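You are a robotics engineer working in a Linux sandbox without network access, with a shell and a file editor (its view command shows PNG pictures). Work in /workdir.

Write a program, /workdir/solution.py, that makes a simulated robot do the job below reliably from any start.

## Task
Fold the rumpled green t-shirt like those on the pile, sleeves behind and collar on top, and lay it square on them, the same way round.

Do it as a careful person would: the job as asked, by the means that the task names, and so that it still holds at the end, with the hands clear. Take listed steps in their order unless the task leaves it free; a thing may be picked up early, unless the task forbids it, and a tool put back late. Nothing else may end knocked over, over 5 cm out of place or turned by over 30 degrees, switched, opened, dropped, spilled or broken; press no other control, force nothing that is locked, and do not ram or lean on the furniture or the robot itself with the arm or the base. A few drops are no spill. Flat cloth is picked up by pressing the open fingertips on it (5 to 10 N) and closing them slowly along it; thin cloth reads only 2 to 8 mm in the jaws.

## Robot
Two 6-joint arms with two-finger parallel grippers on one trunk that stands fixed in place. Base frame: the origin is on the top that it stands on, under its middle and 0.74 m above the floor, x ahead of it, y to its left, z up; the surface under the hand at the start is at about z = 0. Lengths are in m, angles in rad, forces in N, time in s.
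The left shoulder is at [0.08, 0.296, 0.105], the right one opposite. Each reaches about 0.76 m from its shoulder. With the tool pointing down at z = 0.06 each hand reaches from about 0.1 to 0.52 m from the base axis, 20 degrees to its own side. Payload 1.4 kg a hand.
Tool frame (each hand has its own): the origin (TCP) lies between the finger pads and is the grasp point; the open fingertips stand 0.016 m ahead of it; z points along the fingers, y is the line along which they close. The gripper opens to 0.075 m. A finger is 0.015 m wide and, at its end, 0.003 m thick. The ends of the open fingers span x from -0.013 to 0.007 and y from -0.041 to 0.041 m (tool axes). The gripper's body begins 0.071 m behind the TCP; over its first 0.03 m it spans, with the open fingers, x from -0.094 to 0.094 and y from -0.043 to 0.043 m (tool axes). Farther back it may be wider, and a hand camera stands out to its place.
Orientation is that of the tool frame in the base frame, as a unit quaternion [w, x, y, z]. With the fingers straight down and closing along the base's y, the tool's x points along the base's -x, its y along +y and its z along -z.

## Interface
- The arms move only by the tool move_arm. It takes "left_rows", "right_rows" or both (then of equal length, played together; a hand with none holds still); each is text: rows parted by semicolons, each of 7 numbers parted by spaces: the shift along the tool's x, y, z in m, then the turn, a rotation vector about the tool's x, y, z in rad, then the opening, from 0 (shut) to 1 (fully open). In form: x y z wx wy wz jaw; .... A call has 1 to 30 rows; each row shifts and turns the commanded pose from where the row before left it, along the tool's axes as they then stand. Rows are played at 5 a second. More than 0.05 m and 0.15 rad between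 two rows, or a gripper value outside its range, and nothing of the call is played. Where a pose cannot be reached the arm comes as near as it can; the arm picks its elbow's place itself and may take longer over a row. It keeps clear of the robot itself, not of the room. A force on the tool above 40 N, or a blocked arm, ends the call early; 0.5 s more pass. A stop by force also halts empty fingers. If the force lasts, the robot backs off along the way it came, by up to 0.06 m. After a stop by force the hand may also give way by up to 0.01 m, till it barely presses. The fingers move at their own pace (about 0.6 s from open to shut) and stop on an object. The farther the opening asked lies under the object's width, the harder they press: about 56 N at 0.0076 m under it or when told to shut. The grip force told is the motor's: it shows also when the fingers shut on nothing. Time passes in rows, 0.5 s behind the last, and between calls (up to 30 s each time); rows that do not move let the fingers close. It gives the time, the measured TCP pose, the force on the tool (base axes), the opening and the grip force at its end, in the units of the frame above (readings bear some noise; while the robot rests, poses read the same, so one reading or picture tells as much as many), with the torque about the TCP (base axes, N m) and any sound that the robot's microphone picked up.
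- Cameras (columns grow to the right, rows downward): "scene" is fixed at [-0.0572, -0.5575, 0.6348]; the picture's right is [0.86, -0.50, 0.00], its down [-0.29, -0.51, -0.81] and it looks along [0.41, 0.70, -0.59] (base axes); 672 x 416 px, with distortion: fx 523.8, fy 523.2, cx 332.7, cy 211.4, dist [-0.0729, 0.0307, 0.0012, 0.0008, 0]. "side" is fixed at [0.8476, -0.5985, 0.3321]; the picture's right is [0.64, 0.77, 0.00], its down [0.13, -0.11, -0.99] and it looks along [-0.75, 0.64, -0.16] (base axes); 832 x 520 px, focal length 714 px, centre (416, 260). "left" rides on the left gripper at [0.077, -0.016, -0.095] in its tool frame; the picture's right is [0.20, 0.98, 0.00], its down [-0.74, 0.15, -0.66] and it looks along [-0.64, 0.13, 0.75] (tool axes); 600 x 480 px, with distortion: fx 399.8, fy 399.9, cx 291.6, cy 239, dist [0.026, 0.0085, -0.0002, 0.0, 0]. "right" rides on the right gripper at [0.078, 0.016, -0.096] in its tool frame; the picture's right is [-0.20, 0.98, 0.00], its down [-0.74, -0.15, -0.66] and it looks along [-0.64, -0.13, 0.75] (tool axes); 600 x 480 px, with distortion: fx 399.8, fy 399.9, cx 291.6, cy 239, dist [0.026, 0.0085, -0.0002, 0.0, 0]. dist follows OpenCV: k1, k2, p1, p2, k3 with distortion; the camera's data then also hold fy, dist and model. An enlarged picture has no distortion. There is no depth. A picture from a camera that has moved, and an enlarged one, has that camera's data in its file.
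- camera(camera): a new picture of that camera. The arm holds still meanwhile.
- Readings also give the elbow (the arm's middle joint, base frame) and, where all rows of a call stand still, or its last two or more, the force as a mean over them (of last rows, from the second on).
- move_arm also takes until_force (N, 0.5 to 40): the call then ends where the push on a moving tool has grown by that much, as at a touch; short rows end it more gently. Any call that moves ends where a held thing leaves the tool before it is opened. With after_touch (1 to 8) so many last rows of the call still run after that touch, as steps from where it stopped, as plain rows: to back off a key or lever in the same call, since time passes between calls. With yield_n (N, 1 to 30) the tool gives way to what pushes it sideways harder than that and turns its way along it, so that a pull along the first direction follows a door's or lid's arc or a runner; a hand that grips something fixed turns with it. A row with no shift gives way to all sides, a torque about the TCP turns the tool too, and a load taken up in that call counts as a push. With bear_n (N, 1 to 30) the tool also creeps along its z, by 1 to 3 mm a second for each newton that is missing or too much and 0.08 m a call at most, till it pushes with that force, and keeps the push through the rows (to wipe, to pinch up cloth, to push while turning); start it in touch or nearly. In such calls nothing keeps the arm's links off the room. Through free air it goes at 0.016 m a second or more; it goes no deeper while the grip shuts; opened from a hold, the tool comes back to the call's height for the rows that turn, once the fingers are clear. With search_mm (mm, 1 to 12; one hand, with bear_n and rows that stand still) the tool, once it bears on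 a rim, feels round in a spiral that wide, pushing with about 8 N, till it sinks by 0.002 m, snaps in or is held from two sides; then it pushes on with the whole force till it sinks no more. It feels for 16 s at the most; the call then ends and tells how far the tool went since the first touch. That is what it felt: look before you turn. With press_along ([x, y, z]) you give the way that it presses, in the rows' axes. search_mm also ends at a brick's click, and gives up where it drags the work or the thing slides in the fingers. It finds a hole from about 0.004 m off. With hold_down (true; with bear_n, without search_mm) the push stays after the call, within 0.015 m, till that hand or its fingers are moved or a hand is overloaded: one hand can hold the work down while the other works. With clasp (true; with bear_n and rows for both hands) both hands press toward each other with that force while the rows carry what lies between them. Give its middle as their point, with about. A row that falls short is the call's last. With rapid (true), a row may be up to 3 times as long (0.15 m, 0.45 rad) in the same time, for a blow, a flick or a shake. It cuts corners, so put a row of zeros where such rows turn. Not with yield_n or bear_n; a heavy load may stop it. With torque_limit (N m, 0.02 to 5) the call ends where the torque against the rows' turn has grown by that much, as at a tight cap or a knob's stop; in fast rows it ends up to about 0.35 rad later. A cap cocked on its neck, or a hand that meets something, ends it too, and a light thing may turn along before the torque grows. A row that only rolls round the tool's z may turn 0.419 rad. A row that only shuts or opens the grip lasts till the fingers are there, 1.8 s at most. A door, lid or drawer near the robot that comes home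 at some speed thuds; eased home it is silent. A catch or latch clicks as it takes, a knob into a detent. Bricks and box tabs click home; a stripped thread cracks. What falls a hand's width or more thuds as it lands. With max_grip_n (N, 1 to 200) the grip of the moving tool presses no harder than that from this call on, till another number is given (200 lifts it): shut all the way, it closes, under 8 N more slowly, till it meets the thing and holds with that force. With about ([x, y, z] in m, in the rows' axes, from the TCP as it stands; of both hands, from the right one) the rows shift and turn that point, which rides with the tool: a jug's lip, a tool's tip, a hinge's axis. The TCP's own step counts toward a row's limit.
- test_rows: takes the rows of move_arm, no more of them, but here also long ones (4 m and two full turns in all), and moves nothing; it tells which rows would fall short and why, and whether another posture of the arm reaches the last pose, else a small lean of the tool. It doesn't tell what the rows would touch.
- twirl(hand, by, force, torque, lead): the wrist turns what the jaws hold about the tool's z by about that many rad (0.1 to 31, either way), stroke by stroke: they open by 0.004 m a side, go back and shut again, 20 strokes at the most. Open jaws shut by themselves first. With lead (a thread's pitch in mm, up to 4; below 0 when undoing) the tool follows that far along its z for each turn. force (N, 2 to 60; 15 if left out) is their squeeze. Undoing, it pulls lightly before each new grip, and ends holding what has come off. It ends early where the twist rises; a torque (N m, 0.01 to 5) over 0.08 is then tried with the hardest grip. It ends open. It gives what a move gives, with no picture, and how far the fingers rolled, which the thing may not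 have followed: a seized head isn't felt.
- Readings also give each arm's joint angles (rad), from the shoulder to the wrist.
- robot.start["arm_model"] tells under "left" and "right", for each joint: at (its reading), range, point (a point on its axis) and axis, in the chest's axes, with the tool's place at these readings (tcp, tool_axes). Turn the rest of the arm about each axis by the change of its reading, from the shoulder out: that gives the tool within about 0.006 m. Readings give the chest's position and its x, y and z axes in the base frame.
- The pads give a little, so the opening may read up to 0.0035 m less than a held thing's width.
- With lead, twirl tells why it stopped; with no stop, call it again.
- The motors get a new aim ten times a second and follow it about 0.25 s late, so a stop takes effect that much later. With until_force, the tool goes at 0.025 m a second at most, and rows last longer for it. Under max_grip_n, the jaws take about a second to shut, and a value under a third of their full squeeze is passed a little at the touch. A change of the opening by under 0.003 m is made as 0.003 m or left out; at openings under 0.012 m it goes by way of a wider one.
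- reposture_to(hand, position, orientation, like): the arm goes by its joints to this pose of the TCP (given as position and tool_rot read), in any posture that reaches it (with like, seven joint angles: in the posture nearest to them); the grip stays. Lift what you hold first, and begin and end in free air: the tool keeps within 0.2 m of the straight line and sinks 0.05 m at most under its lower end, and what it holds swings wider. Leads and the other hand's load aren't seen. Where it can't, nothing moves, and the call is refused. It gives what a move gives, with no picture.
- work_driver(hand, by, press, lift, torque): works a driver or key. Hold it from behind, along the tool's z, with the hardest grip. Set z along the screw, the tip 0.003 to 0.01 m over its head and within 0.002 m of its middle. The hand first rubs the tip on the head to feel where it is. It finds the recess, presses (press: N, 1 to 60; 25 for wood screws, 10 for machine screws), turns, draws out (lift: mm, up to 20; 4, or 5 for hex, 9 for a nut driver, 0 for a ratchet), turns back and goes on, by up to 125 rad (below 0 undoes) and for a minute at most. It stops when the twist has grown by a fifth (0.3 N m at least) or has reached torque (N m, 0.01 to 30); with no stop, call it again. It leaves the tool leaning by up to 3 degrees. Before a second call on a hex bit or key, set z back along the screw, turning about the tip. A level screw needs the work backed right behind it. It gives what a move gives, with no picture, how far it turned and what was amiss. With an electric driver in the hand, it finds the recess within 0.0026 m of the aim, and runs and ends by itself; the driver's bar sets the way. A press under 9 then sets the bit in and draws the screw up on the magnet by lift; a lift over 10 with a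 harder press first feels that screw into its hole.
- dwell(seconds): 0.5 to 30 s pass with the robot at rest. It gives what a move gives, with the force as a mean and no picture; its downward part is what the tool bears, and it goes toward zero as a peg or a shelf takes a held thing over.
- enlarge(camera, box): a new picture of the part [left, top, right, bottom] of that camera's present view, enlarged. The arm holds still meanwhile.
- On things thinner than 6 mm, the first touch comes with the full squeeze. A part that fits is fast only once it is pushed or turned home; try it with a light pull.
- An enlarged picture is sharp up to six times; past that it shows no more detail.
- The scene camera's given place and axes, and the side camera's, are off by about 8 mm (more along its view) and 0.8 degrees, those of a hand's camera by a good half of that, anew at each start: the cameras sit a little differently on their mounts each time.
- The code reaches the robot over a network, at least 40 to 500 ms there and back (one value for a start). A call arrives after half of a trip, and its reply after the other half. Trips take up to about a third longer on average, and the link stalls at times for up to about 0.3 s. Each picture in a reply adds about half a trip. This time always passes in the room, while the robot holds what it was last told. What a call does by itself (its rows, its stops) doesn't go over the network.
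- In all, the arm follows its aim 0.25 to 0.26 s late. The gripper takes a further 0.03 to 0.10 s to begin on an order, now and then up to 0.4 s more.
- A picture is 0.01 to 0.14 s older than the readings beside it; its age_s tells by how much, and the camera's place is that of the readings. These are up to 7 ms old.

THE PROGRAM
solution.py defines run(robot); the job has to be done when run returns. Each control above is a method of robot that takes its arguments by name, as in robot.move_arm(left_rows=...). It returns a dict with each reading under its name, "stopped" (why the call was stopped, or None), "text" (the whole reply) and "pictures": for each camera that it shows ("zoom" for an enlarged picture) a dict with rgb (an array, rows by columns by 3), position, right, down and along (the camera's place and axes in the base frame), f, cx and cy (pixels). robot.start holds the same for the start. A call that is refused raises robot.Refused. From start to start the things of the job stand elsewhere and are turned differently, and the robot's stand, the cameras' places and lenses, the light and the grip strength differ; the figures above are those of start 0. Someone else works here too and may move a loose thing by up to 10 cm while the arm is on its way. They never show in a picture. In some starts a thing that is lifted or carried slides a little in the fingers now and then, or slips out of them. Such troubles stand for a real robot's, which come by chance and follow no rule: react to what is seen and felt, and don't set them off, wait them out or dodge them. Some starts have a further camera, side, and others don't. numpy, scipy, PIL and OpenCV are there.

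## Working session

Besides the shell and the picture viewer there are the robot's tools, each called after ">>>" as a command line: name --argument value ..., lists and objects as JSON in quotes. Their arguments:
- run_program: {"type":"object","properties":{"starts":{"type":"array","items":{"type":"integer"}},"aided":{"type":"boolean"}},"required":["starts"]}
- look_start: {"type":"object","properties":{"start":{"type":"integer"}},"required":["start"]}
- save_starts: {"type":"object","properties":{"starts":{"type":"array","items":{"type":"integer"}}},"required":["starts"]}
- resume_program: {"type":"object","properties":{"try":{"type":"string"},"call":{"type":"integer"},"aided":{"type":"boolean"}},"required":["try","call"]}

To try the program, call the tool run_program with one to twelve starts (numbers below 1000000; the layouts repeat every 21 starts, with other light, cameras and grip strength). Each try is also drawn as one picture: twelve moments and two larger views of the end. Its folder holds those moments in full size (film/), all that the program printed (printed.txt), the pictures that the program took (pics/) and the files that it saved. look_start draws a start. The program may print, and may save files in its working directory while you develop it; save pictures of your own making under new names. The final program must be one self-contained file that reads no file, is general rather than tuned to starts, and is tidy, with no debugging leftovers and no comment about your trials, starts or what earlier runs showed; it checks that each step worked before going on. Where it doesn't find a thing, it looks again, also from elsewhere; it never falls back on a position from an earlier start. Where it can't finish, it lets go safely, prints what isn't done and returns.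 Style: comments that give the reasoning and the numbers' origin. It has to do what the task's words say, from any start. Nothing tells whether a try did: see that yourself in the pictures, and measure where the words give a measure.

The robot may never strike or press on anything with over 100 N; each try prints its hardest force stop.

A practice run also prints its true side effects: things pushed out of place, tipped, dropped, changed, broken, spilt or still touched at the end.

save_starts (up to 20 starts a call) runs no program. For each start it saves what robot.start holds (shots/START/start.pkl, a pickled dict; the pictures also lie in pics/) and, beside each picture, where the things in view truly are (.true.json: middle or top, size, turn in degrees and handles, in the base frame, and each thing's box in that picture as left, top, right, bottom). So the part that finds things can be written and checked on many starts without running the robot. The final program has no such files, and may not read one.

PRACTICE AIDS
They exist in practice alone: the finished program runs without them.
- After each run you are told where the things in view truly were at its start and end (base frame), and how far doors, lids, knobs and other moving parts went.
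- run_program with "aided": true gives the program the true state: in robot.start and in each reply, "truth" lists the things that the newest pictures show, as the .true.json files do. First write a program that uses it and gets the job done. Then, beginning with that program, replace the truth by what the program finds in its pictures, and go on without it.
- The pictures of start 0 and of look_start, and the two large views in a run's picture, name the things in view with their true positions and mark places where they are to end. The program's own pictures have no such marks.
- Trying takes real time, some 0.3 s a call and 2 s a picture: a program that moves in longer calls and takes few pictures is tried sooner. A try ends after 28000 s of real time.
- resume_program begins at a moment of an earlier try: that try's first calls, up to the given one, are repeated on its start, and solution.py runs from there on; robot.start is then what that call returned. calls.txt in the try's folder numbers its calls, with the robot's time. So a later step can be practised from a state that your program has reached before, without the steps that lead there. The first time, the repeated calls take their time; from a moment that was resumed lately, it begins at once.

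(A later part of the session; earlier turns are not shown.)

```bash
cd /workdir && cat src/f_job.py
```

```text
# ---------------------------------------------------------------- the job

# Postures, as joint angles; they serve both arms, whose joints are mirrored.
BACK = vec(0.3, -0.3, 1.7, 1.3, 1.57, 0.3)     # back and inward: a hand may start close to a wall
PARK = vec(-0.3, -0.6, 1.6, 1.4, 1.4, 0.6)     # drawn back, out of the other hand's way and view
NEAR = vec(0.1, -0.8, 1.75, 1.44, 0.8, 1.9)    # these two show the arm's half of the table
FAR = vec(0.35, -0.1, 1.15, 1.44, 0.95, 1.9)
# A joint's offset shows only if the joint turns between views, so these differ in all joints.
SURVEY_POSTURES = [NEAR, vec(0.22, -0.4, 1.42, 1.44, 0.85, 1.95),
                   vec(0.8, -0.4, 1.76, 1.45, 1.2, 0.6), vec(1.2, 0.1, 1.25, 1.44, 2.3, -1.95)]
# These are like the poses that pinch: the left hand's fingertips, yaw and lean.
SURVEY_POSES = [((0.3, 0.17, 0.135), -90, 0), ((0.22, 0.05, 0.135), -10, 0),
                ((0.33, 0.1, 0.09), -100, 10)]

# A pinched layer is doubled and reads 0.0014 m in the jaws; squeezed together, two read 0.0018 m
# or more. Gathered in a wide pinch, two read up to 0.0036 m and four 0.0041 m or more.
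LEAST_HELD = 0.0012
TWO_LAYERS, FOUR_LAYERS = 0.0016, 0.0039

# The way that lays the hanging shirt out, as s, z, and the left hand's greatest yaw and its tilt.
# The hem is trailed as it lands, and then the hands go down at 45 degrees, the way that hanging
# cloth lies down without sliding. The tilt holds the shoulder's edge up, which would be dragged
# under; the right hand, far out, leans that way already. The last 0.008 m draw the cloth taut.
S0 = -0.03
LAY_PATH = [(-0.03, 0.41, -58, 0), (0.055, 0.342, -58, 0), (0.094, 0.30, -58, 0), (0.282, 0.109, 3, 28),
            (GRIP_S + 0.008, 0.015, 33, 28)]
# The cross fold lies this far below the print's middle: a little under half the shirt's length,
# so the collar's half covers the hem. The hem itself may lie curled and is no safe mark.
HALF_FOLD = 0.079
# Its way, as s, z and the hands' tilt: up till both halves hang, then back and down at
# 45 degrees, the way that hanging cloth lies down without sliding.
HALF_PATH = [(0.10, 0.15, 15), (0.25, 0.22, 52), (0.20, 0.19, 48), (0.11, 0.135, 40),
             (0.008, 0.016, 28)]
# The side folds bulge by 0.006 m, so they are made that far inside the pile's edges.
SIDE_FOLD = 0.088
# Their way over the pile, as t, height and tilt: the right sleeve touches down and is laid out
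# to the right; with the pile's width still hanging, the hands turn back and lay that over it.
SIDE_PATH = [(0.07, 0.35, 52), (0.07, 0.310, 50), (-0.072, 0.167, 35), (-0.012, 0.143, 30),
             (0.037, 0.074, 35), (0.074, 0.022, 42)]


def overhead(arm, point):
    """The posture that holds the camera 0.4 m above a point, with a free view straight down."""
    # With these wrist angles the camera stands 0.128 m aside of the arm's plane and 0.34 m out,
    # and the 0.264 m upper arm tilts to carry it nearer or farther.
    out = (point - arm.foot)[:2]
    aside = np.arcsin(min(0.128 / np.linalg.norm(out), 0.8))
    tilt = np.arcsin(np.clip((np.linalg.norm(out) * np.cos(aside) - 0.34) / 0.264, -0.7, 0.6))
    swivel = np.radians(heading(out)) * arm.axes[0, 2] - aside
    return vec(swivel, tilt, 1.31 - tilt, 1.45, 1.15, 1.95)


class Job:
    def __init__(self, robot):
        self.hands = Hands(robot)
        self.arms = self.hands.arms
        self.home = self.pile = None   # where the pile belongs, and where it was last seen

    # ------------------------------------------------------------ looking

    def survey(self):
        """Look at the table from many postures, and calibrate the arms on the cloth's outline."""
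        hands = self.hands
        hands.swing({h: BACK for h in HANDS})
        for _ in range(3):
            shots = {h: [] for h in HANDS}
            hands.swing({h: PARK for h in HANDS})
            for h in HANDS:
                for posture in SURVEY_POSTURES:
                    hands.swing({h: posture})
                    shots[h].append(hands.picture(h))
                for (x, y, z), yaw, lean in SURVEY_POSES:
                    yaw *= SIDE[h]
                    hands.swing_to({h: (vec(x, SIDE[h] * y, z), tool(yaw, lean))})
                    shots[h].append(hands.picture(h))
                hands.swing({h: PARK})
                self.arms[h].in_picture = own_hand([picture for _, picture in shots[h]])
            views = [View(self.arms[h], *shot) for h in HANDS for shot in shots[h]]
            confirmed = calibrate(views)
            log("confirmed", confirmed.round(2)) #DEV
            # The views disagree if something was moved meanwhile.
            if np.percentile(confirmed, 15) > 0.45:
                return Map(views)
        raise Trouble("the cameras' views do not agree")

    def look(self):
        """A map of the table between the arms."""
        hands, views = self.hands, []
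        hands.set_jaws(HANDS, FULL_GAP)
        for h, other in (HANDS[::-1], HANDS):
            for posture in (NEAR, FAR):
                hands.swing({h: posture, other: PARK})
                views.append(hands.view(h))
        return Map(views)

    def look_down(self, point, z, fold=None):
        """The map from straight above the piece of cloth nearest to the point, and that piece.

        The halved shirt, which lies beyond the frame `fold`, is left out.
        """
        hands = self.hands
        hands.set_jaws(HANDS, FULL_GAP)
        for _ in range(3):
            views = []
            for aside in (-0.15, 0.15):   # each of the two shows what a finger hides in the other
                posture = overhead(self.arms["right"], point) + vec(0, 0, 0, 0, aside, 0)
                hands.swing({"right": posture, "left": PARK})
                views.append(hands.view("right"))
            scene = Map(views, z)
            if fold:   # cast on this higher level, its edge seems up to 0.025 m nearer
                scene.cloth &= fold.local(scene.points)[..., 0] < -0.025
            piece = min(scene.pieces(), key=lambda mask: np.linalg.norm(scene.middle(mask) - point))
            # Where the white lettering reaches an edge, it leaves a slot 0.02 m wide in the green.
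            piece = ndimage.binary_fill_holes(ndimage.binary_closing(piece, iterations=10))
            point, before = scene.middle(piece), point
            if np.linalg.norm((point - before)[:2]) < 0.03:
                break
        return scene, piece

    def find_pile(self, guesses, fold):
        """Find the bare pile: at the guesses, or else all round the right arm."""
        around = [self.arms["right"].foot + 0.38 * along(yaw) for yaw in (0, -35, -70)]
        for guess in guesses + around:
            try:
                scene, piece = self.look_down(guess, PILE_TOP - 0.004, fold)   # edges are rounded
            except Trouble:
                continue
            frame, length, width = find_rectangle(scene.outline(piece))
            printed = print_of(scene, piece)
            log("pile", frame.origin.round(3), round(frame.yaw), round(length, 3), round(width, 3), len(printed)); draw(self.hands, scene, 'pile', [], [box(frame, length, width)]) #DEV
            if abs(length - PILE_LENGTH) < 0.045 > abs(width - PILE_WIDTH) and len(printed) > 30:
                # The print lies on the half away from the collar.
                yaw = wrap(frame.yaw + 180 * (frame.local(printed)[:, 0].mean() > 0))
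                self.pile = Frame(frame.origin + NECKLINE / 2 * along(yaw), yaw)
                return
        raise Trouble("the pile cannot be found")

    def find_stack(self):
        """Find the pile with the shirt on it, turned about as expected; returns map and piece."""
        guess = self.pile
        scene, piece = self.look_down(guess.origin, PILE_TOP + 0.008)
        frame, length, width = find_rectangle(scene.outline(piece), guess.yaw)
        self.pile = Frame(frame(NECKLINE / 2), frame.yaw)
        log("stack", (self.pile.origin[:2] * 1e3).round(), round(frame.yaw), round(length, 3), round(width, 3), self.hands.robot.pl); draw(self.hands, scene, 'stack', [], [box(guess)]) #DEV
        return scene, piece

    # ------------------------------------------------------------ handling cloth

    def pinch(self, scene, grips, opening, thickness, **spare):
        """Pick up the cloth at grips {hand: (point, axes)}, where the map shows it.

        A hand that has less than the thickness tries again, at its spare grip if it has one;
        the third time, any hold will do. Returns the grips that hold.
        """
        hands = self.hands
        hands.swing_to(raised(grips, 0.10))
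        if any(scene.differs(Map([hands.view(h)]), grips[h][0]) for h in HANDS):
            raise Trouble("the shirt has been moved")
        empty = dict(grips)
        for force, enough in ((8, thickness), (10, thickness), (10, LEAST_HELD)):
            hands.set_jaws(empty, opening)
            # On its way down a leaning hand creeps forward, by 0.005 m at a lean of 25 degrees.
            above = {h: (point - 0.012 * axes[:, 2] * [1, 1, 0] + 0.018 * UP, axes)
                     for h, (point, axes) in empty.items()}
            hands.move(above)
            hands.settle(above)
            for h, (point, _) in empty.items():
                hands.press(h, point[2], force)
            log('   pinch miss', {h: ((hands.pose(h)[0] - grips[h][0]) * 1e3).round() for h in empty}) #DEV
            # Under a set force the jaws shut slowly, which gathers the cloth, and hold evenly.
            hands.set_jaws(empty, 0)
            hands.stand(empty, max_grip_n=25)
            log('shut', *[hands.gap(h) for h in HANDS]) #DEV
            hands.set_jaws([h for h in empty if hands.gap(h) < enough], opening)
            # Pressing has left the command below the table; this takes it back before the lift.
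            hands.rise(empty, 0.035)
            log('gaps', *[hands.gap(h) for h in HANDS]) #DEV
            empty = {h: spare.get(h, grips[h]) for h in empty
                     if hands.jaw[h] > 0 or hands.gap(h) < enough}
            if not empty:
                return grips
            grips = {**grips, **empty}
        raise Trouble("the fingers did not get hold of the cloth")

    def carry(self, *waypoints, pace):
        self.hands.move(*waypoints, pace=pace)
        if min(self.hands.gap(h) for h in HANDS) < LEAST_HELD:
            raise Trouble("the cloth slipped out of the fingers")

    def release(self, then):
        """Open a little, draw the fingers out along their length, and go on to the poses `then`."""
        hands = self.hands
        hands.set_jaws(HANDS, 0.022)
        hands.stand(HANDS)
        poses = {h: hands.pose(h) for h in HANDS}
        hands.move({h: (tip - 0.04 * axes[:, 2], axes) for h, (tip, axes) in poses.items()},
                   then, pace=0.025)

    def spread(self, scene):
        """Hang the shirt by its shoulders, so that it falls smooth, and lay it out, hem first."""
        shoulders = find_shoulders(scene)
        facing = heading(shoulders["left"] - shoulders["right"]) - 90
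        yaws, grips = {}, {}
        for h, arm in self.arms.items():
            # The hands are turned 45 degrees to each other's side, which keeps their bodies apart.
            # Far out they have to face along their arms, and close in they turn the camera aside.
            out = shoulders[h] - arm.foot
            usual = np.clip(facing - SIDE[h] * 45, -90, 33 if h == "left" else 120)
            for aside in (0, 15, -15, 30, -30, 45, -45, 60):
                yaws[h] = heading(out) if np.linalg.norm(out) > 0.5 else usual + aside
                grips[h] = arm.level(shoulders[h], yaws[h], 15)
                if not arm.cramped(*grips[h]):
                    break
        self.pinch(scene, grips, 0.03, TWO_LAYERS)

        def held(middle, z, yaw, left_most, left_tilt=0):
            """The hands turn with the shirt, as far as their wrists and cameras let them."""
            poses = {}
            for h, most, tilt in (("left", left_most, left_tilt), ("right", 120, 0)):
                tip = Frame(middle, yaw)(0, GRIP_T[h], z)
                axes = tool(np.clip(yaws[h] + yaw - facing, -90, most))
                axes = tilted(axes, 15, heading(tip - self.arms[h].foot))
                poses[h] = tip, tilted(axes, tilt, yaw)
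            return poses

        # Up to where the hem hangs free, and round to the start of the lay. The left camera
        # clears the robot's mast there at a yaw of -58 degrees, and its own arm elsewhere at 33.
        middle = (shoulders["left"] + shoulders["right"] + vec(0.66, 0, 0)) / 4
        spin = FLAT.yaw - facing
        self.carry(raised(grips, 0.08), held(middle, 0.28, facing, 33),
                   held((0.35, -0.03), 0.45, facing + 0.15 * spin, -58), pace=0.045)
        self.carry(held((0.32, -0.13), 0.44, facing + 0.66 * spin, -58),
                   held(FLAT(S0), 0.425, FLAT.yaw, -58), pace=0.03)
        self.hands.stand(HANDS, 10)   # two swings of the hem, which has to land quietly
        probe(self, 'hang') #DEV
        self.carry(*[held(FLAT(s), z, FLAT.yaw, most, tilt) for s, z, most, tilt in LAY_PATH],
                   pace=0.035)
        self.release(held(FLAT(GRIP_S - 0.01), 0.12, FLAT.yaw, 33))

    def halve(self, scene):
        """Lift the shirt across its middle and lay it so that the hem's half trails underneath."""
        lay = Lay(scene)
        t = HALF_WIDTH - 0.028   # both fingers have to be on the cloth
        # The jaws close along the shirt, so that what they gather runs along the fold.
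        yaw = {"left": -108, "right": -78}
        grips = {h: arm.level(lay.frame(lay.chest - HALF_FOLD, SIDE[h] * t),
                              lay.frame.yaw + yaw[h], 24) for h, arm in self.arms.items()}
        self.pinch(scene, grips, WIDE, DEEP)

        def held(s, z, tilt):   # 3 mm wider each side, for a taut and straight fold
            return {h: (HALVED(s, SIDE[h] * (t + 0.003), z),
                        tilted(tool(HALVED.yaw + yaw[h], 16), tilt, HALVED.yaw)) for h in HANDS}

        self.carry(*[held(*point) for point in HALF_PATH[:2]], pace=0.03)
        self.carry(*[held(*point) for point in HALF_PATH[2:]], pace=0.022)
        self.release(held(0.04, 0.12, 15))

    def fold_sides(self, scene):
        """Lift the halved shirt along its left fold line and lay it on the pile in a Z.

        Both sides with their sleeves come to lie underneath, and the collar on top.
        """
        lay, pile = Lay(scene), self.pile
        yaw = {"left": -180, "right": 14}   # the cameras point away from each other

        def grip(h, s, lean):   # the nearer the hands, the more they lean, to stay 0.03 m apart
            return self.arms[h].level(lay.frame(s, lay.neck + SIDE_FOLD, CLOTH_Z),
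                                      lay.frame.yaw + yaw[h], lean)

        # One hand is just inside the cross fold. The other has to catch the hidden hem too, which
        # ends 0.15 to 0.2 m from there. It takes a wide pinch to gather all four layers.
        grips = {"left": grip("left", 0.168, 22), "right": grip("right", 0.025, 22)}
        if SPARE: grips["left"] = grip("left", 0.15, 30) #DEV
        grips = self.pinch(scene, grips, 0.055, FOUR_LAYERS, left=grip("left", 0.15, 30))
        at = {h: lay.frame.local(grips[h][0])[0] for h in HANDS}
        lean = np.interp(at["left"], [0.15, 0.168], [27, 22])

        def held(frame, t, z, tilt):
            return {h: (frame(at[h] - lay.length / 2 + SIDE[h] * 0.002, t, PILE_TOP + z),
                        tilted(tool(frame.yaw + yaw[h], lean), tilt, frame.yaw - 90))
                    for h in HANDS}

        middle = Frame(lay.frame(lay.length / 2), lay.frame.yaw)
        pile = Frame(pile(0.004), pile.yaw)   # bent twice, the cross fold grows toward its end
        self.carry(held(middle, 0.04, 0.12, 20), held(middle, 0, 0.345, 50),
                   held(pile, *SIDE_PATH[0]), pace=0.03)
        self.hands.stand(HANDS, 10)   # the sleeve swings out
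        self.carry(*[held(pile, *point) for point in SIDE_PATH[1:3]], pace=0.02)
        self.carry(*[held(pile, *point) for point in SIDE_PATH[3:]], pace=0.018)
        self.release(held(pile, 0.09, 0.15, 22))

    def pat(self):
        """Pat the folds down with the open fingers, line by line, the springy edges twice."""
        way, lines = [], (-0.065, 0.065, 0, -0.075, -0.045, 0.075, 0.045)
        for t, s in product(lines, (-0.06, -0.025, 0.045)):   # the cross fold's end is the thicker
            way += [{"right": self.arms["right"].level(self.pile(s, t, PILE_TOP + z),
                                                       self.pile.yaw - 90, 10)}
                    for z in (0.07, 0.008, 0.008, 0.07)]   # twelve layers are 0.012 m thick
        self.hands.set_jaws(["right"], FULL_GAP)
        self.hands.swing({"left": PARK})
        self.hands.swing_to(raised(way[0], 0.05))
        self.hands.move(*way, pace=0.03)
        self.hands.rise(["right"], 0.06)

    # ------------------------------------------------------------ moving the pile

    def slide(self, goal):
        """Slide the bare pile, with the right hand's open fingertips pressing on its middle."""
        hands, pile, foot = self.hands, self.pile, self.arms["right"].foot
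        way, spin = goal.origin - pile.origin, wrap(goal.yaw - pile.yaw)
        out = heading(pile.origin + goal.origin - 2 * foot)
        if np.linalg.norm(way) > 0.06:
            stops = [way + 0.025 * along(heading(way))]   # the dragging arm trails by this much
        else:
            # Two fingertips turn the pile only while it slides, a degree in 5 mm, and a little
            # less than the hand turns. So on the spot it is rubbed to and fro.
            spin = 1.2 * spin + np.clip(2 * spin, -8, 8)
            stroke = np.clip(0.0025 * abs(spin), 0.04, 0.08)
            stops = [way - stroke * along(out), way + 0.012 * along(out)]
        nearest = min(np.linalg.norm(pile.origin - foot), np.linalg.norm(goal.origin - foot))
        axes = tool(out - spin / 2, np.interp(nearest, [0.27, 0.36], [0, 18]))
        top = {"right": (pile(0, 0, PILE_TOP), axes)}
        hands.swing_to(raised(top, 0.09))
        hands.move(raised(top, 0.02))
        hands.settle(raised(top, 0.02))
        tip = hands.press("right", PILE_TOP, 8)
        turns = np.radians(spin) * np.arange(1, len(stops) + 1) / len(stops)
        self.pile = goal
        hands.move(*[{"right": (tip + stop, turn(angle * UP) @ axes)}
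                     for stop, angle in zip(stops, turns)], pace=0.016, **hands.bearing("right", 8))
        hands.rise(["right"], 0.09)

    def push(self, push):
        """Push the loaded pile from the side, since pressing on top would rumple the shirt."""
        hands, start = self.hands, (self.pile.place, self.pile.yaw)
        way = [{"right": (vec(tip.real, tip.imag, 0), tool(yaw, push.lean))}
               for tip, yaw in push.way(*start, 0.025)]
        hands.swing_to(raised(way[0], 0.14))
        hands.move(raised(way[0], 0.025))
        # The fingertips have to stay low enough to meet the pile's lower piece, which is 0.021 m
        # thick. So their height is taken from a touch on the table, and set anew at each step.
        table = hands.press("right", 0, 4)[2]
        hands.rise(["right"], 0.015)
        place, yaw = push.moved(*start, push.length)
        self.pile = Frame((place.real, place.imag), yaw)
        heights = [] #DEV
        for pose in way[1:]:
            hands.move(raised(pose, table + push.clearance), pace=0.014)
            heights.append(round((hands.pose('right')[0][2] - table) * 1e3)) #DEV
        log('  table', round(table * 1e3), heights) #DEV
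        tip, axes = hands.pose("right")
        clear = {"right": (tip - 0.03 * along(yaw + push.facing) + 0.015 * UP, axes)}
        hands.move(clear, raised(clear, 0.11))

    # ------------------------------------------------------------ the whole job

    def let_go(self):
        """Lower what the hands may hold, open them and draw them back."""
        hands = self.hands
        holding = [h for h in HANDS if hands.jaw[h] == 0 and hands.gap(h) > LEAST_HELD]
        hands.set_jaws(set(HANDS) - set(holding), FULL_GAP)
        lowered = {h: (np.minimum(hands.pose(h)[0], vec(1, 1, 0.1)), hands.pose(h)[1])
                   for h in holding}
        for _ in range(2):   # the report of a lost hold may end the first go early
            with suppress(Trouble):
                hands.stand(HANDS)
                if lowered:
                    hands.move(lowered)
                break
        hands.set_jaws(HANDS, FULL_GAP)
        hands.stand(HANDS)
        low = [h for h in HANDS if hands.pose(h)[0][2] < 0.15]
        if low:
            hands.rise(low, 0.1)
        hands.swing({h: PARK for h in HANDS})

    def attempt(self, step, *arguments):
        """Whether the step went through; if not, the hands are free again."""
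        try:
            step(*arguments)
            return True
        except Trouble as trouble:
            print("A step has to be done again:", trouble)
            self.let_go()
            return False

    def lay_flat(self, scene):
        """Spread the shirt until a fresh look finds it flat; later goes may be less perfect."""
        for allowed in (1, 1.3, 1.7, 3):
            self.attempt(self.spread, scene)
            scene = self.look()
            draw(self.hands, scene, 'spread') #DEV
            if flat_fault(scene) < allowed:
                return scene
        raise Trouble("it will not lie smooth")

    def lay_halved(self, scene):
        """Halve the shirt; if a fresh look finds fault with that, spread it and begin again."""
        for allowed in (1, 1.2, 2):
            if flat_fault(scene) > 1.3:
                scene = self.lay_flat(scene)
            self.attempt(self.halve, scene)
            scene = self.look()
            draw(self.hands, scene, 'halve') #DEV
            if allowed == 1 and REDO: half_fault(scene); continue #DEV
            if half_fault(scene) < allowed:
                return scene
        raise Trouble("it will not lie neatly halved")

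    def fetch_pile(self, guesses, fold):
        """Bring the pile within the left hand's reach, for the lay takes both hands."""
        self.find_pile(guesses, fold)
        self.home = self.home or self.pile
        for _ in range(4):
            if self.pile.near(BENCH, 0.015, 8):
                return
            self.attempt(self.slide, BENCH)
            self.find_pile([self.pile.origin], fold)
            log('fetched', (self.pile.origin[:2] * 1e3).round(), round(self.pile.yaw), self.hands.robot.pl) #DEV
        if not self.pile.near(BENCH, 0.03, 12):
            raise Trouble("the pile did not slide to where both hands reach it")

    def fold(self):
        """Spread the shirt, halve it, and fold its sides under while laying it on the pile."""
        scene = self.survey()
        guesses = [scene.middle(piece) for piece in scene.pieces()[1:]]
        log(self.hands.robot.pl) #DEV
        scene = self.lay_halved(scene)
        for _ in range(3):
            self.fetch_pile(guesses, Lay(scene).frame)
            save_state(self, pile=self.pile, home=self.home) #DEV
            if self.attempt(self.fold_sides, scene):
                break
            scene, guesses = self.look(), [self.pile.origin]
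            if half_fault(scene) > 2:
                raise Trouble("it came undone on its way to the pile")
        else:
            raise Trouble("it could not be laid on the pile")
        self.pat()
        self.check_stack()

    def check_stack(self):
        """See that the shirt lies face up and the right way round, within the pile's edges."""
        pile = self.pile
        scene, piece = self.find_stack()
        s, t, _ = pile.local(scene.outline(piece)).T
        printed = pile.local(print_of(scene, piece))
        say('over', *[round(x * 1e3) for x in (s.min(), s.max(), t.min(), t.max())], len(printed), (printed.mean(0) * 1e3).round()) #DEV
        inspect(self, pile, 'pat') #DEV
        save_state(self, pile=self.pile, home=self.home) #DEV
        # 0.025 m are allowed, and the raised top looks up to 0.01 m larger than it is.
        if np.abs(s).max() > PILE_LENGTH / 2 + 0.035 or np.abs(t).max() > PILE_WIDTH / 2 + 0.035:
            raise Trouble("it overhangs the pile")
        if len(printed) < 30 or printed[:, 0].mean() > 0:
            raise Trouble("its print does not show where the pile's did")

    def return_pile(self):
        """Push the pile back to where it stood, with a look after each push."""
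        if self.home is None:
            return
        route = Route(self.arms["right"], self.home, self.pile)
        for _ in range(10):
            push = route.next_push(self.pile)
            if push is None:
                break
            self.attempt(self.push, push)
            self.find_stack()
        log('home', (self.home.origin[:2] * 1e3).round(), round(self.home.yaw)); inspect(self, self.pile, 'home') #DEV
        if not self.pile.near(self.home, 0.04, 24):
            raise Trouble("no push brings it nearer")


def run(robot):
    job = Job(robot)
    for step, undone in ((job.fold, "the shirt is not folded neatly on the pile"),
                         (job.let_go, "the hands are not clear"),
                         (job.return_pile, "the pile is not back in its place"),
                         (job.let_go, "the hands are not clear")):
        try:
            step()
        except Exception as trouble:   # whatever went wrong, the rest still has to be tidied up
            print(f"Not done: {undone}: {trouble}")
            import traceback; log(traceback.format_exc()) #DEV
```

```bash
cd /workdir && cat src/a_geometry.py src/b_motion.py src/e_shapes.py
```

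```text
"""Fold the rumpled t-shirt and lay it square on the pile.

1. The hand cameras survey the table; matching their views also calibrates the soft arms.
2. Both hands hang the shirt by its shoulders and lay it out smooth, face up.
3. They lift it across its middle and lay it down halved, the hem's half underneath.
4. The pile stands out of the left hand's reach, so the right hand slides it nearer.
5. Both hands lay the shirt on it in a Z, sides and sleeves underneath, and one pats it down.
6. The right hand pushes the pile back to where it stood.

Lengths are in metres; headings, leans and tilts in degrees; joint angles in radians.
"""
import re
from contextlib import suppress
from itertools import product

import cv2
import numpy as np
from scipy import ndimage
from scipy.spatial import cKDTree
from scipy.spatial.transform import Rotation

HANDS = ("left", "right")
SIDE = {"left": 1, "right": -1}
UP = np.array([0.0, 0.0, 1.0])
TIP = 0.016        # the fingertips stand this far ahead of the TCP
FULL_GAP = 0.075   # the gripper's whole opening


class Trouble(Exception):
    """A step did not work out."""


# ---------------------------------------------------------------- geometry

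def vec(*numbers):
    return np.array(numbers, float)


def turn(rotvec):
    return cv2.Rodrigues(np.array(rotvec, float))[0]


def rotvec(matrix):
    return Rotation.from_matrix(matrix).as_rotvec()


def along(degrees):
    """The level unit vector with this heading."""
    return vec(np.cos(np.radians(degrees)), np.sin(np.radians(degrees)), 0)


def heading(v):
    return np.degrees(np.arctan2(v[1], v[0]))


def wrap(degrees):
    return (degrees + 180) % 360 - 180


def tilted(axes, tilt, toward):
    """A hand's axes with its fingertips tilted toward a heading."""
    return turn(np.radians(tilt) * along(toward - 90)) @ axes


def tool(yaw, lean=0.0):
    """Fingers down and closing across the heading `yaw`; their tips lean toward that heading."""
    return tilted(turn(np.radians(yaw) * UP) @ np.diag([-1.0, 1.0, -1.0]), lean, yaw)


def wrist_of(reach, z, lean):
    """Seen from the side, where the wrist lies from the shoulder, as outward + 1j * upward."""
    # The shoulder is 0.02 m out and 0.105 m up. Unleaned, the fingertips hang 0.257 m under the
    # wrist and 0.044 m nearer in.
    return reach - 0.02 + 1j * (z - 0.105) + complex(0.044, 0.257) * np.exp(1j * lean)


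class Arm:
    """One arm's kinematics, from the model that the robot gives."""

    MOVING = [0, 1, 3, 4, 5, 6]   # the third of the seven readings belongs to no joint

    def __init__(self, model, chest):
        self.rest = np.array(model["at"])[self.MOVING]
        self.points = np.array(model["point"])[self.MOVING] + chest
        axes = np.array(model["axis"])[self.MOVING]
        self.axes = axes / np.linalg.norm(axes, axis=1, keepdims=True)
        self.tcp = np.array(model["tcp"]) + chest
        self.tool_axes = Rotation.from_matrix(np.array(model["tool_axes"]).T).as_matrix()
        # The margin keeps a trailing or sagging arm off its joints' ends.
        self.low, self.high = (np.array(model["range"])[self.MOVING] + [0.06, -0.06]).T
        # The elbow is straight at 0.24 rad; near there the arm stalls and misreads forces.
        self.low[2] = 0.62
        self.foot = self.points[0] * [1, 1, 0]
        self.offset = np.zeros(6)   # true joint angles less the readings
        self.mount = np.zeros(6)    # the camera's true turn and shift on its mount

    def chain(self, q):
        """The tool's place and axes, and each joint's place and axis."""
        rot, shift, points, axes = np.eye(3), np.zeros(3), [], []
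        for point, axis, angle in zip(self.points, self.axes, q - self.rest):
            points.append(rot @ point + shift)
            axes.append(rot @ axis)
            step = turn(axis * angle)
            shift = rot @ (point - step @ point) + shift
            rot = rot @ step
        return rot @ self.tcp + shift, rot @ self.tool_axes, np.array(points), np.array(axes)

    def pose(self, q):
        return self.chain(q)[:2]

    def within_reach(self, tip, axes):
        """The axes, leaned outward as far as a high or far place demands."""
        out = (tip - self.foot) * [1, 1, 0]
        reach = np.linalg.norm(out)
        lean = np.arctan2(axes[:, 2] @ out / reach, -axes[2, 2])
        for need in np.arange(lean, max(lean, np.pi / 2) + 0.005, 0.01):
            wrist = wrist_of(reach, tip[2], need)   # two links of 0.26 m have to get it there
            if abs(wrist) < 0.49 and np.angle(wrist) - np.arccos(abs(wrist) / 0.52) < need + 0.07:
                break
        return turn((need - lean) * np.cross(out / reach, UP)) @ axes

    def reaches(self, tip, axes):
        return np.allclose(self.within_reach(tip, axes), axes)

    def cramped(self, tip, axes):
        """Whether the camera, which stands 0.1 m out from the hand, comes near the arm's foot."""
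        return np.linalg.norm((tip + axes @ vec(0.1, 0, -0.12) - self.foot)[:2]) < 0.135

    def level(self, tip, yaw, lean):
        """A pose with both fingertips equally high: it leans only about their closing line."""
        outward = np.sign(along(yaw) @ (tip - self.foot))
        for more in range(50):
            axes = tool(yaw, lean + outward * more)
            if self.reaches(tip, axes):
                break
        return tip, axes

    def solve(self, tip, axes, q):
        """True joint angles for the fingertips' pose, from the guess q; the lean gives way."""
        axes = self.within_reach(tip, axes)
        place = tip - TIP * axes[:, 2]
        weight = 0.02   # m per rad: the place counts far more than the lean
        low, high = self.low + self.offset, self.high + self.offset
        q = np.clip(q, low, high)
        for _ in range(40):
            p, rot, points, hinges = self.chain(q)
            error = np.r_[place - p, weight * rotvec(axes @ rot.T)]
            jacobian = np.r_[np.cross(hinges, p - points).T, weight * hinges.T]
            free = np.ones(6, bool)
            for _ in range(3):
                j = jacobian * free
                step = np.linalg.solve(j.T @ j + 2e-5 * np.eye(6), j.T @ error)
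                stuck = ((q <= low) & (step < 0)) | ((q >= high) & (step > 0))
                if not stuck.any():
                    break
                free &= ~stuck
            size = np.abs(step).max()
            q = np.clip(q + step * 0.3 / max(size, 0.3), low, high)
            if size < 1e-3:
                break
        return q


# ---------------------------------------------------------------- moving

def raised(poses, by):
    return {h: (tip + by * UP, axes) for h, (tip, axes) in poses.items()}


class Hands:
    """Moves the fingertips in true coordinates, through the robot's relative rows."""

    def __init__(self, robot):
        self.robot, self.now = robot, robot.start
        chest = np.array(self.now["chest position"])
        self.arms = {h: Arm(self.now["arm_model"][h], chest) for h in HANDS}
        # Rows count along the commanded axes, so these are tracked; the commanded place is
        # taken from the reading at each call, which cancels the soft joints' sag.
        self.aimed = {h: self.read_pose(h)[1] for h in HANDS}
        self.jaw = {h: 1.0 for h in HANDS}

    def readings(self, hand):
        return np.array(self.now[hand + "_joint angles"])[Arm.MOVING]

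    def joints(self, hand):
        return self.readings(hand) + self.arms[hand].offset

    def read_pose(self, hand):
        w, x, y, z = self.now[hand + "_tool_rot"]
        return np.array(self.now[hand + "_position"]), Rotation.from_quat([x, y, z, w]).as_matrix()

    def pose(self, hand):
        """The fingertips' true place and the tool's true axes."""
        place, axes = self.arms[hand].pose(self.joints(hand))
        return place + TIP * axes[:, 2], axes

    def gap(self, hand):
        return self.now[hand + "_finger_gap"]

    def call(self, rows, **options):
        """One call of move_arm; a stop leaves the command where the tool is."""
        for h in rows:
            options[h + "_rows"] = ";".join(" ".join(f"{x:.5f}" for x in row) for row in rows[h])
        try:
            self.now = self.robot.move_arm(**options)
            short = [float(x) for x in re.findall(r"short by ([0-9.]+) m", self.now["text"])]
            amiss = self.now["stopped"] or max(short, default=0) > 0.02 and "a pose is out of reach"
        except self.robot.Refused as refusal:
            amiss = f"a move was refused: {refusal}"
        if amiss:
            self.aimed.update({h: self.read_pose(h)[1] for h in rows})
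            raise Trouble(amiss)

    def play(self, paths, **options):
        """Play equally long lists of true joint angles, in rows of under 0.05 m and 0.15 rad."""
        last = {h: (self.read_pose(h)[0], self.aimed[h]) for h in paths}
        rows = {h: [] for h in paths}
        for step in zip(*paths.values()):
            goal = {h: self.arms[h].pose(q - self.arms[h].offset) for h, q in zip(paths, step)}
            shift = {h: goal[h][0] - last[h][0] for h in paths}
            swing = {h: rotvec(last[h][1].T @ goal[h][1]) for h in paths}
            parts = 1 + int(max(max(np.linalg.norm(shift[h]) / 0.049,
                                    np.linalg.norm(swing[h]) / 0.148) for h in paths))
            for h in paths:
                rows[h] += [[*(shift[h] @ last[h][1] @ turn(swing[h] * k / parts) / parts),
                             *(swing[h] / parts), self.jaw[h]] for k in range(parts)]
            last = goal
        self.aimed.update({h: last[h][1] for h in paths})
        for first in range(0, len(next(iter(rows.values()))), 30):
            self.call({h: rows[h][first:first + 30] for h in rows}, **options)

    def move(self, *waypoints, pace=0.04, **options):
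        """Straight lines through waypoints {hand: (fingertips, axes)}, pace metres a row."""
        last = {h: self.pose(h) for h in waypoints[0]}
        paths = {h: [self.joints(h)] for h in last}
        for goal in waypoints:
            swing = {h: rotvec(last[h][1].T @ goal[h][1]) for h in last}
            steps = 1 + int(max(max(np.linalg.norm(goal[h][0] - last[h][0]) / pace,
                                    np.linalg.norm(swing[h]) / 0.13) for h in last))
            for share in np.arange(1, steps + 1) / steps:
                for h in last:
                    axes = last[h][1] @ turn(swing[h] * share)
                    tip = last[h][0] + (goal[h][0] - last[h][0]) * share
                    paths[h].append(self.arms[h].solve(tip, axes, paths[h][-1]))
            last = goal
        self.play({h: path[1:] for h, path in paths.items()}, **options)

    def swing(self, goals):
        """Go to true joint angles {hand: q} by the joints, which never meets a joint's end."""
        steps = 1
        for h, q in goals.items():
            poses = [self.arms[h].pose(a) for a in np.linspace(self.joints(h), q, 9)]
            steps = max([steps] + [8 * max(np.linalg.norm(a[0] - b[0]) / 0.046,
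                                           np.linalg.norm(rotvec(a[1].T @ b[1])) / 0.14)
                                   for a, b in zip(poses, poses[1:])])
        self.play({h: np.linspace(self.joints(h), q, int(steps) + 2)[1:] for h, q in goals.items()})

    def swing_to(self, goals):
        """Go to poses {hand: (fingertips, axes)} by the joints."""
        self.swing({h: self.arms[h].solve(tip, axes, self.guess(h, tip, axes))
                    for h, (tip, axes) in goals.items()})

    def guess(self, hand, tip, axes):
        """Of a few plain postures that face the place, the one whose tool is turned most alike."""
        arm = self.arms[hand]
        postures = [vec(0, 0, 1.6, 1.3, 1.57, roll) for roll in (-1.6, -0.8, 0, 0.8, 1.6)]
        for q in postures:
            q[0] = np.radians(heading(tip - arm.foot)) * arm.axes[0, 2]
        return min(postures, key=lambda q: np.linalg.norm(rotvec(arm.pose(q)[1].T @ axes)))

    def settle(self, goals):
        """Friction leaves the tool some millimetres short: add what is missing, twice at most."""
        for _ in range(2):
            if all(np.linalg.norm(self.pose(h)[0] - tip) < 0.003 for h, (tip, _) in goals.items()):
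                return
            self.move(goals)

    def rise(self, hands, by):
        self.move(raised({h: self.pose(h) for h in hands}, by))

    def stand(self, hands, rows=1, **options):
        self.call({h: [[0, 0, 0, 0, 0, 0, self.jaw[h]]] * rows for h in hands}, **options)

    def set_jaws(self, hands, gap):
        """The jaws go to this gap in the next move."""
        self.jaw.update({h: gap / FULL_GAP for h in hands})

    def bearing(self, hand, force):
        """The options of move_arm that keep the hand pressing straight down."""
        return {"bear_n": force, "press_along": [float(x) for x in -UP @ self.aimed[hand]]}

    def press(self, hand, z, force):
        """Creep down from just above the level z until the fingertips bear on what lies there."""
        for _ in range(9):
            before = self.pose(hand)[0][2]
            self.stand([hand], 4, **self.bearing(hand, force))
            tip = self.pose(hand)[0]
            if tip[2] < z - 0.02:
                break
            if before - 0.002 < tip[2] < z + 0.02:
                return tip
        raise Trouble("the fingers did not come to rest where they should")

    def picture(self, hand):
        READ[self.robot.n + 1] = hand, self.readings(hand); pickle.dump(READ, open('readings.pkl', 'wb')) #DEV
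        return self.readings(hand), self.robot.camera(camera=hand)["pictures"][hand]

    def view(self, hand):
        return View(self.arms[hand], *self.picture(hand))



# ---------------------------------------------------------------- the shirt and its pile

# The things' own measures. On the shirt, s runs toward the collar and t to the left of that.
HALF_WIDTH = 0.16                                          # of the shirt's body
LENGTH, PEAK_T = 0.432, 0.052                              # s and t of the collar's two peaks
NECKLINE = 0.014                                           # the neck's edge is this much lower
PILE_LENGTH, PILE_WIDTH, PILE_TOP = 0.229, 0.189, 0.042
# The outline from a collar peak along the shoulder and round the sleeve to the armpit.
SHOULDER = [(0, 0), (-0.009, 0.007), (-0.040, 0.0975), (-0.097, 0.203), (-0.186, 0.154),
            (-0.175, 0.118)]

# Where the shirt is hung by its shoulders. What hangs outside a grip curls and may be laid as a
# pleat, so the right hand takes the sleeve's seam; the left one has no room to go as far out.
GRIP_S, GRIP_T = 0.368, {"left": 0.132, "right": -0.153}

# Where the work is laid: in the strip that both hands reach, lengthwise, the collar to the left.
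FLAT = Frame((0.275, -0.175), 78)     # the spread shirt's hem
HALVED = Frame((0.337, -0.035), 75)   # the halved shirt's fold
BENCH = Frame((0.385, -0.228), 79)    # the pile's middle while the shirt is laid on it


def reach(outline, t):
    """How far ahead an outline of points (s, t) reaches on the line t."""
    return outline[np.abs(outline[:, 1] - t) < 1.5 * CELL, 0].max(initial=0)


class Lay:
    """How the shirt lies once it has been laid lengthwise, flat or halved.

    Its frame is at the middle of the straight end, the hem or the fold, and faces the collar;
    the collar's middle lies `neck` to the left, its peaks `length` and the print `chest` ahead.
    """

    def __init__(self, scene):
        piece = scene.pieces()[0]
        outline, printed = scene.outline(piece), print_of(scene, piece)
        self.halved = np.ptp(FLAT.local(outline)[:, 0]) < 0.33
        sides = 0.03 if self.halved else 0.16   # how far the sides run before a sleeve hides them
        # The map's scale is only good to a few per cent, so a slightly wider body is tried too.
        fits = [match(outline, [(sides, t), (0, t), (0, -t), (sides, -t)],
                      lambda found: found.near(FLAT, 0.3, 25))
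                for t in (HALF_WIDTH, HALF_WIDTH + 0.005)]
        frame, self.miss = min(fits, key=lambda fit: fit[1])
        if self.miss > 0.014 or len(printed) * CELL ** 2 < 0.001:
            raise Trouble("the shirt does not lie as it was laid")
        if self.halved:   # the fold's corners are rounded: its middle part tells the direction
            s, t, _ = frame.local(outline).T
            end = (s < 0.03) & (np.abs(t) < HALF_WIDTH - 0.03)
            slope, ahead = np.polyfit(t[end], s[end], 1)
            frame = Frame(frame(ahead), frame.yaw - np.degrees(slope))
        self.frame, self.outline = frame, frame.local(outline)
        self.chest = frame.local(printed)[:, 0].mean()
        # The collar's peaks stand 0.012 m out of the edge 0.025 m to either side of them.
        necks = np.arange(-0.03, 0.031, 0.002)
        edge = np.array([[[reach(self.outline, neck + side * (PEAK_T + aside)) for side in (1, -1)]
                          for aside in (-0.025, 0, 0.025)] for neck in necks]).mean(2)
        peaks = edge @ [-0.5, 1, -0.5]
        best = peaks.argmax()
        self.neck, self.length, self.peaks = necks[best], edge[best, 1], peaks[best]
        log('lay', frame.origin.round(3), round(frame.yaw, 1), round(self.miss, 4), round(self.length, 3), [reach(self.outline, t).round(3) for t in (.099, .052, 0, -.052, -.099)]) #DEV


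def flat_fault(scene):
    """Under 1 if the shirt lies flat; a pleat shows as a narrow or crooked body."""
    try:
        lay = Lay(scene)
    except Trouble:
        return np.inf
    say('flat', round(lay.miss, 4), round(lay.length, 3), round(lay.chest, 3)) #DEV
    return np.inf if lay.halved else lay.miss / 0.004


def half_fault(scene):
    """Under 1 if it lies halved: fold straight, about the pile's length, collar over the hem."""
    try:
        lay = Lay(scene)
    except Trouble:
        return np.inf
    say('half', round(lay.miss, 4), round(lay.length, 3), round(lay.neck, 3), round(lay.peaks, 4)) #DEV
    return max(lay.miss / 0.008, abs(lay.length - PILE_LENGTH) / 0.021, 2 - lay.peaks / 0.005)


def find_shoulders(scene):
    """Where to take the shirt: the points GRIP_S, GRIP_T on its two shoulders."""
    outline = scene.outline(scene.pieces()[0])
    points, misses = {}, []
    for h in HANDS:
        peak, miss = match(outline, [(s, SIDE[h] * t) for s, t in SHOULDER[::SIDE[h]]])
        points[h] = peak(GRIP_S - LENGTH, GRIP_T[h] - SIDE[h] * PEAK_T)
        misses.append(miss)
    span = np.linalg.norm(points["left"] - points["right"])
    log("shoulders", misses, span, heading(points["left"] - points["right"]) - 90) #DEV
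    if max(misses) < 0.004 and 0.16 < span < 0.31:
        return points
    # Once the shirt has been laid its sleeves are drawn in, but the print shows its middle line.
    printed = print_of(scene, scene.pieces()[0])
    log('print', len(printed)) #DEV
    if len(printed) * CELL ** 2 < 0.001:
        raise Trouble("the shirt's shoulders cannot be made out")
    chest = Frame(printed.mean(0), FLAT.yaw)
    # The grips lie 0.02 m inside the edge; more than 0.1 m from the print, that would be the hem's.
    return {h: chest(min(reach(chest.local(outline), GRIP_T[h]) - 0.02, 0.1), GRIP_T[h])
            for h in HANDS}


def find_rectangle(outline, near_yaw=None):
    """The frame and size of a roughly rectangular outline, by the middle parts of its sides."""
    centre, size, angle = cv2.minAreaRect(outline[:, :2].astype(np.float32))
    frame = Frame(centre, angle + 90 * (size[1] > size[0]) if near_yaw is None else near_yaw)
    for _ in range(4):
        distances, slopes = [], []
        for side in range(4):
            out, across, _ = Frame(frame.origin, frame.yaw + 90 * side).local(outline).T
            middle = (out > 0) & (np.abs(across) < 0.6 * np.abs(across).max())
            slope, distance = np.polyfit(across[middle], out[middle], 1)
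            distances.append(distance)
            slopes.append(slope)
        ahead, left, behind, right = distances
        frame = Frame(frame((ahead - behind) / 2, (left - right) / 2),
                      wrap(frame.yaw - np.degrees(np.arctan(np.mean(slopes)))))
    return frame, ahead + behind, left + right


def print_of(scene, piece):
    """The points of the white print on a piece of cloth: nearly twice as red as the green."""
    inner = ndimage.binary_erosion(piece, iterations=4)
    red = scene.rgb[..., 0].astype(float)
    return scene.points[inner & (red > 1.8 * np.median(red[inner]))]
```

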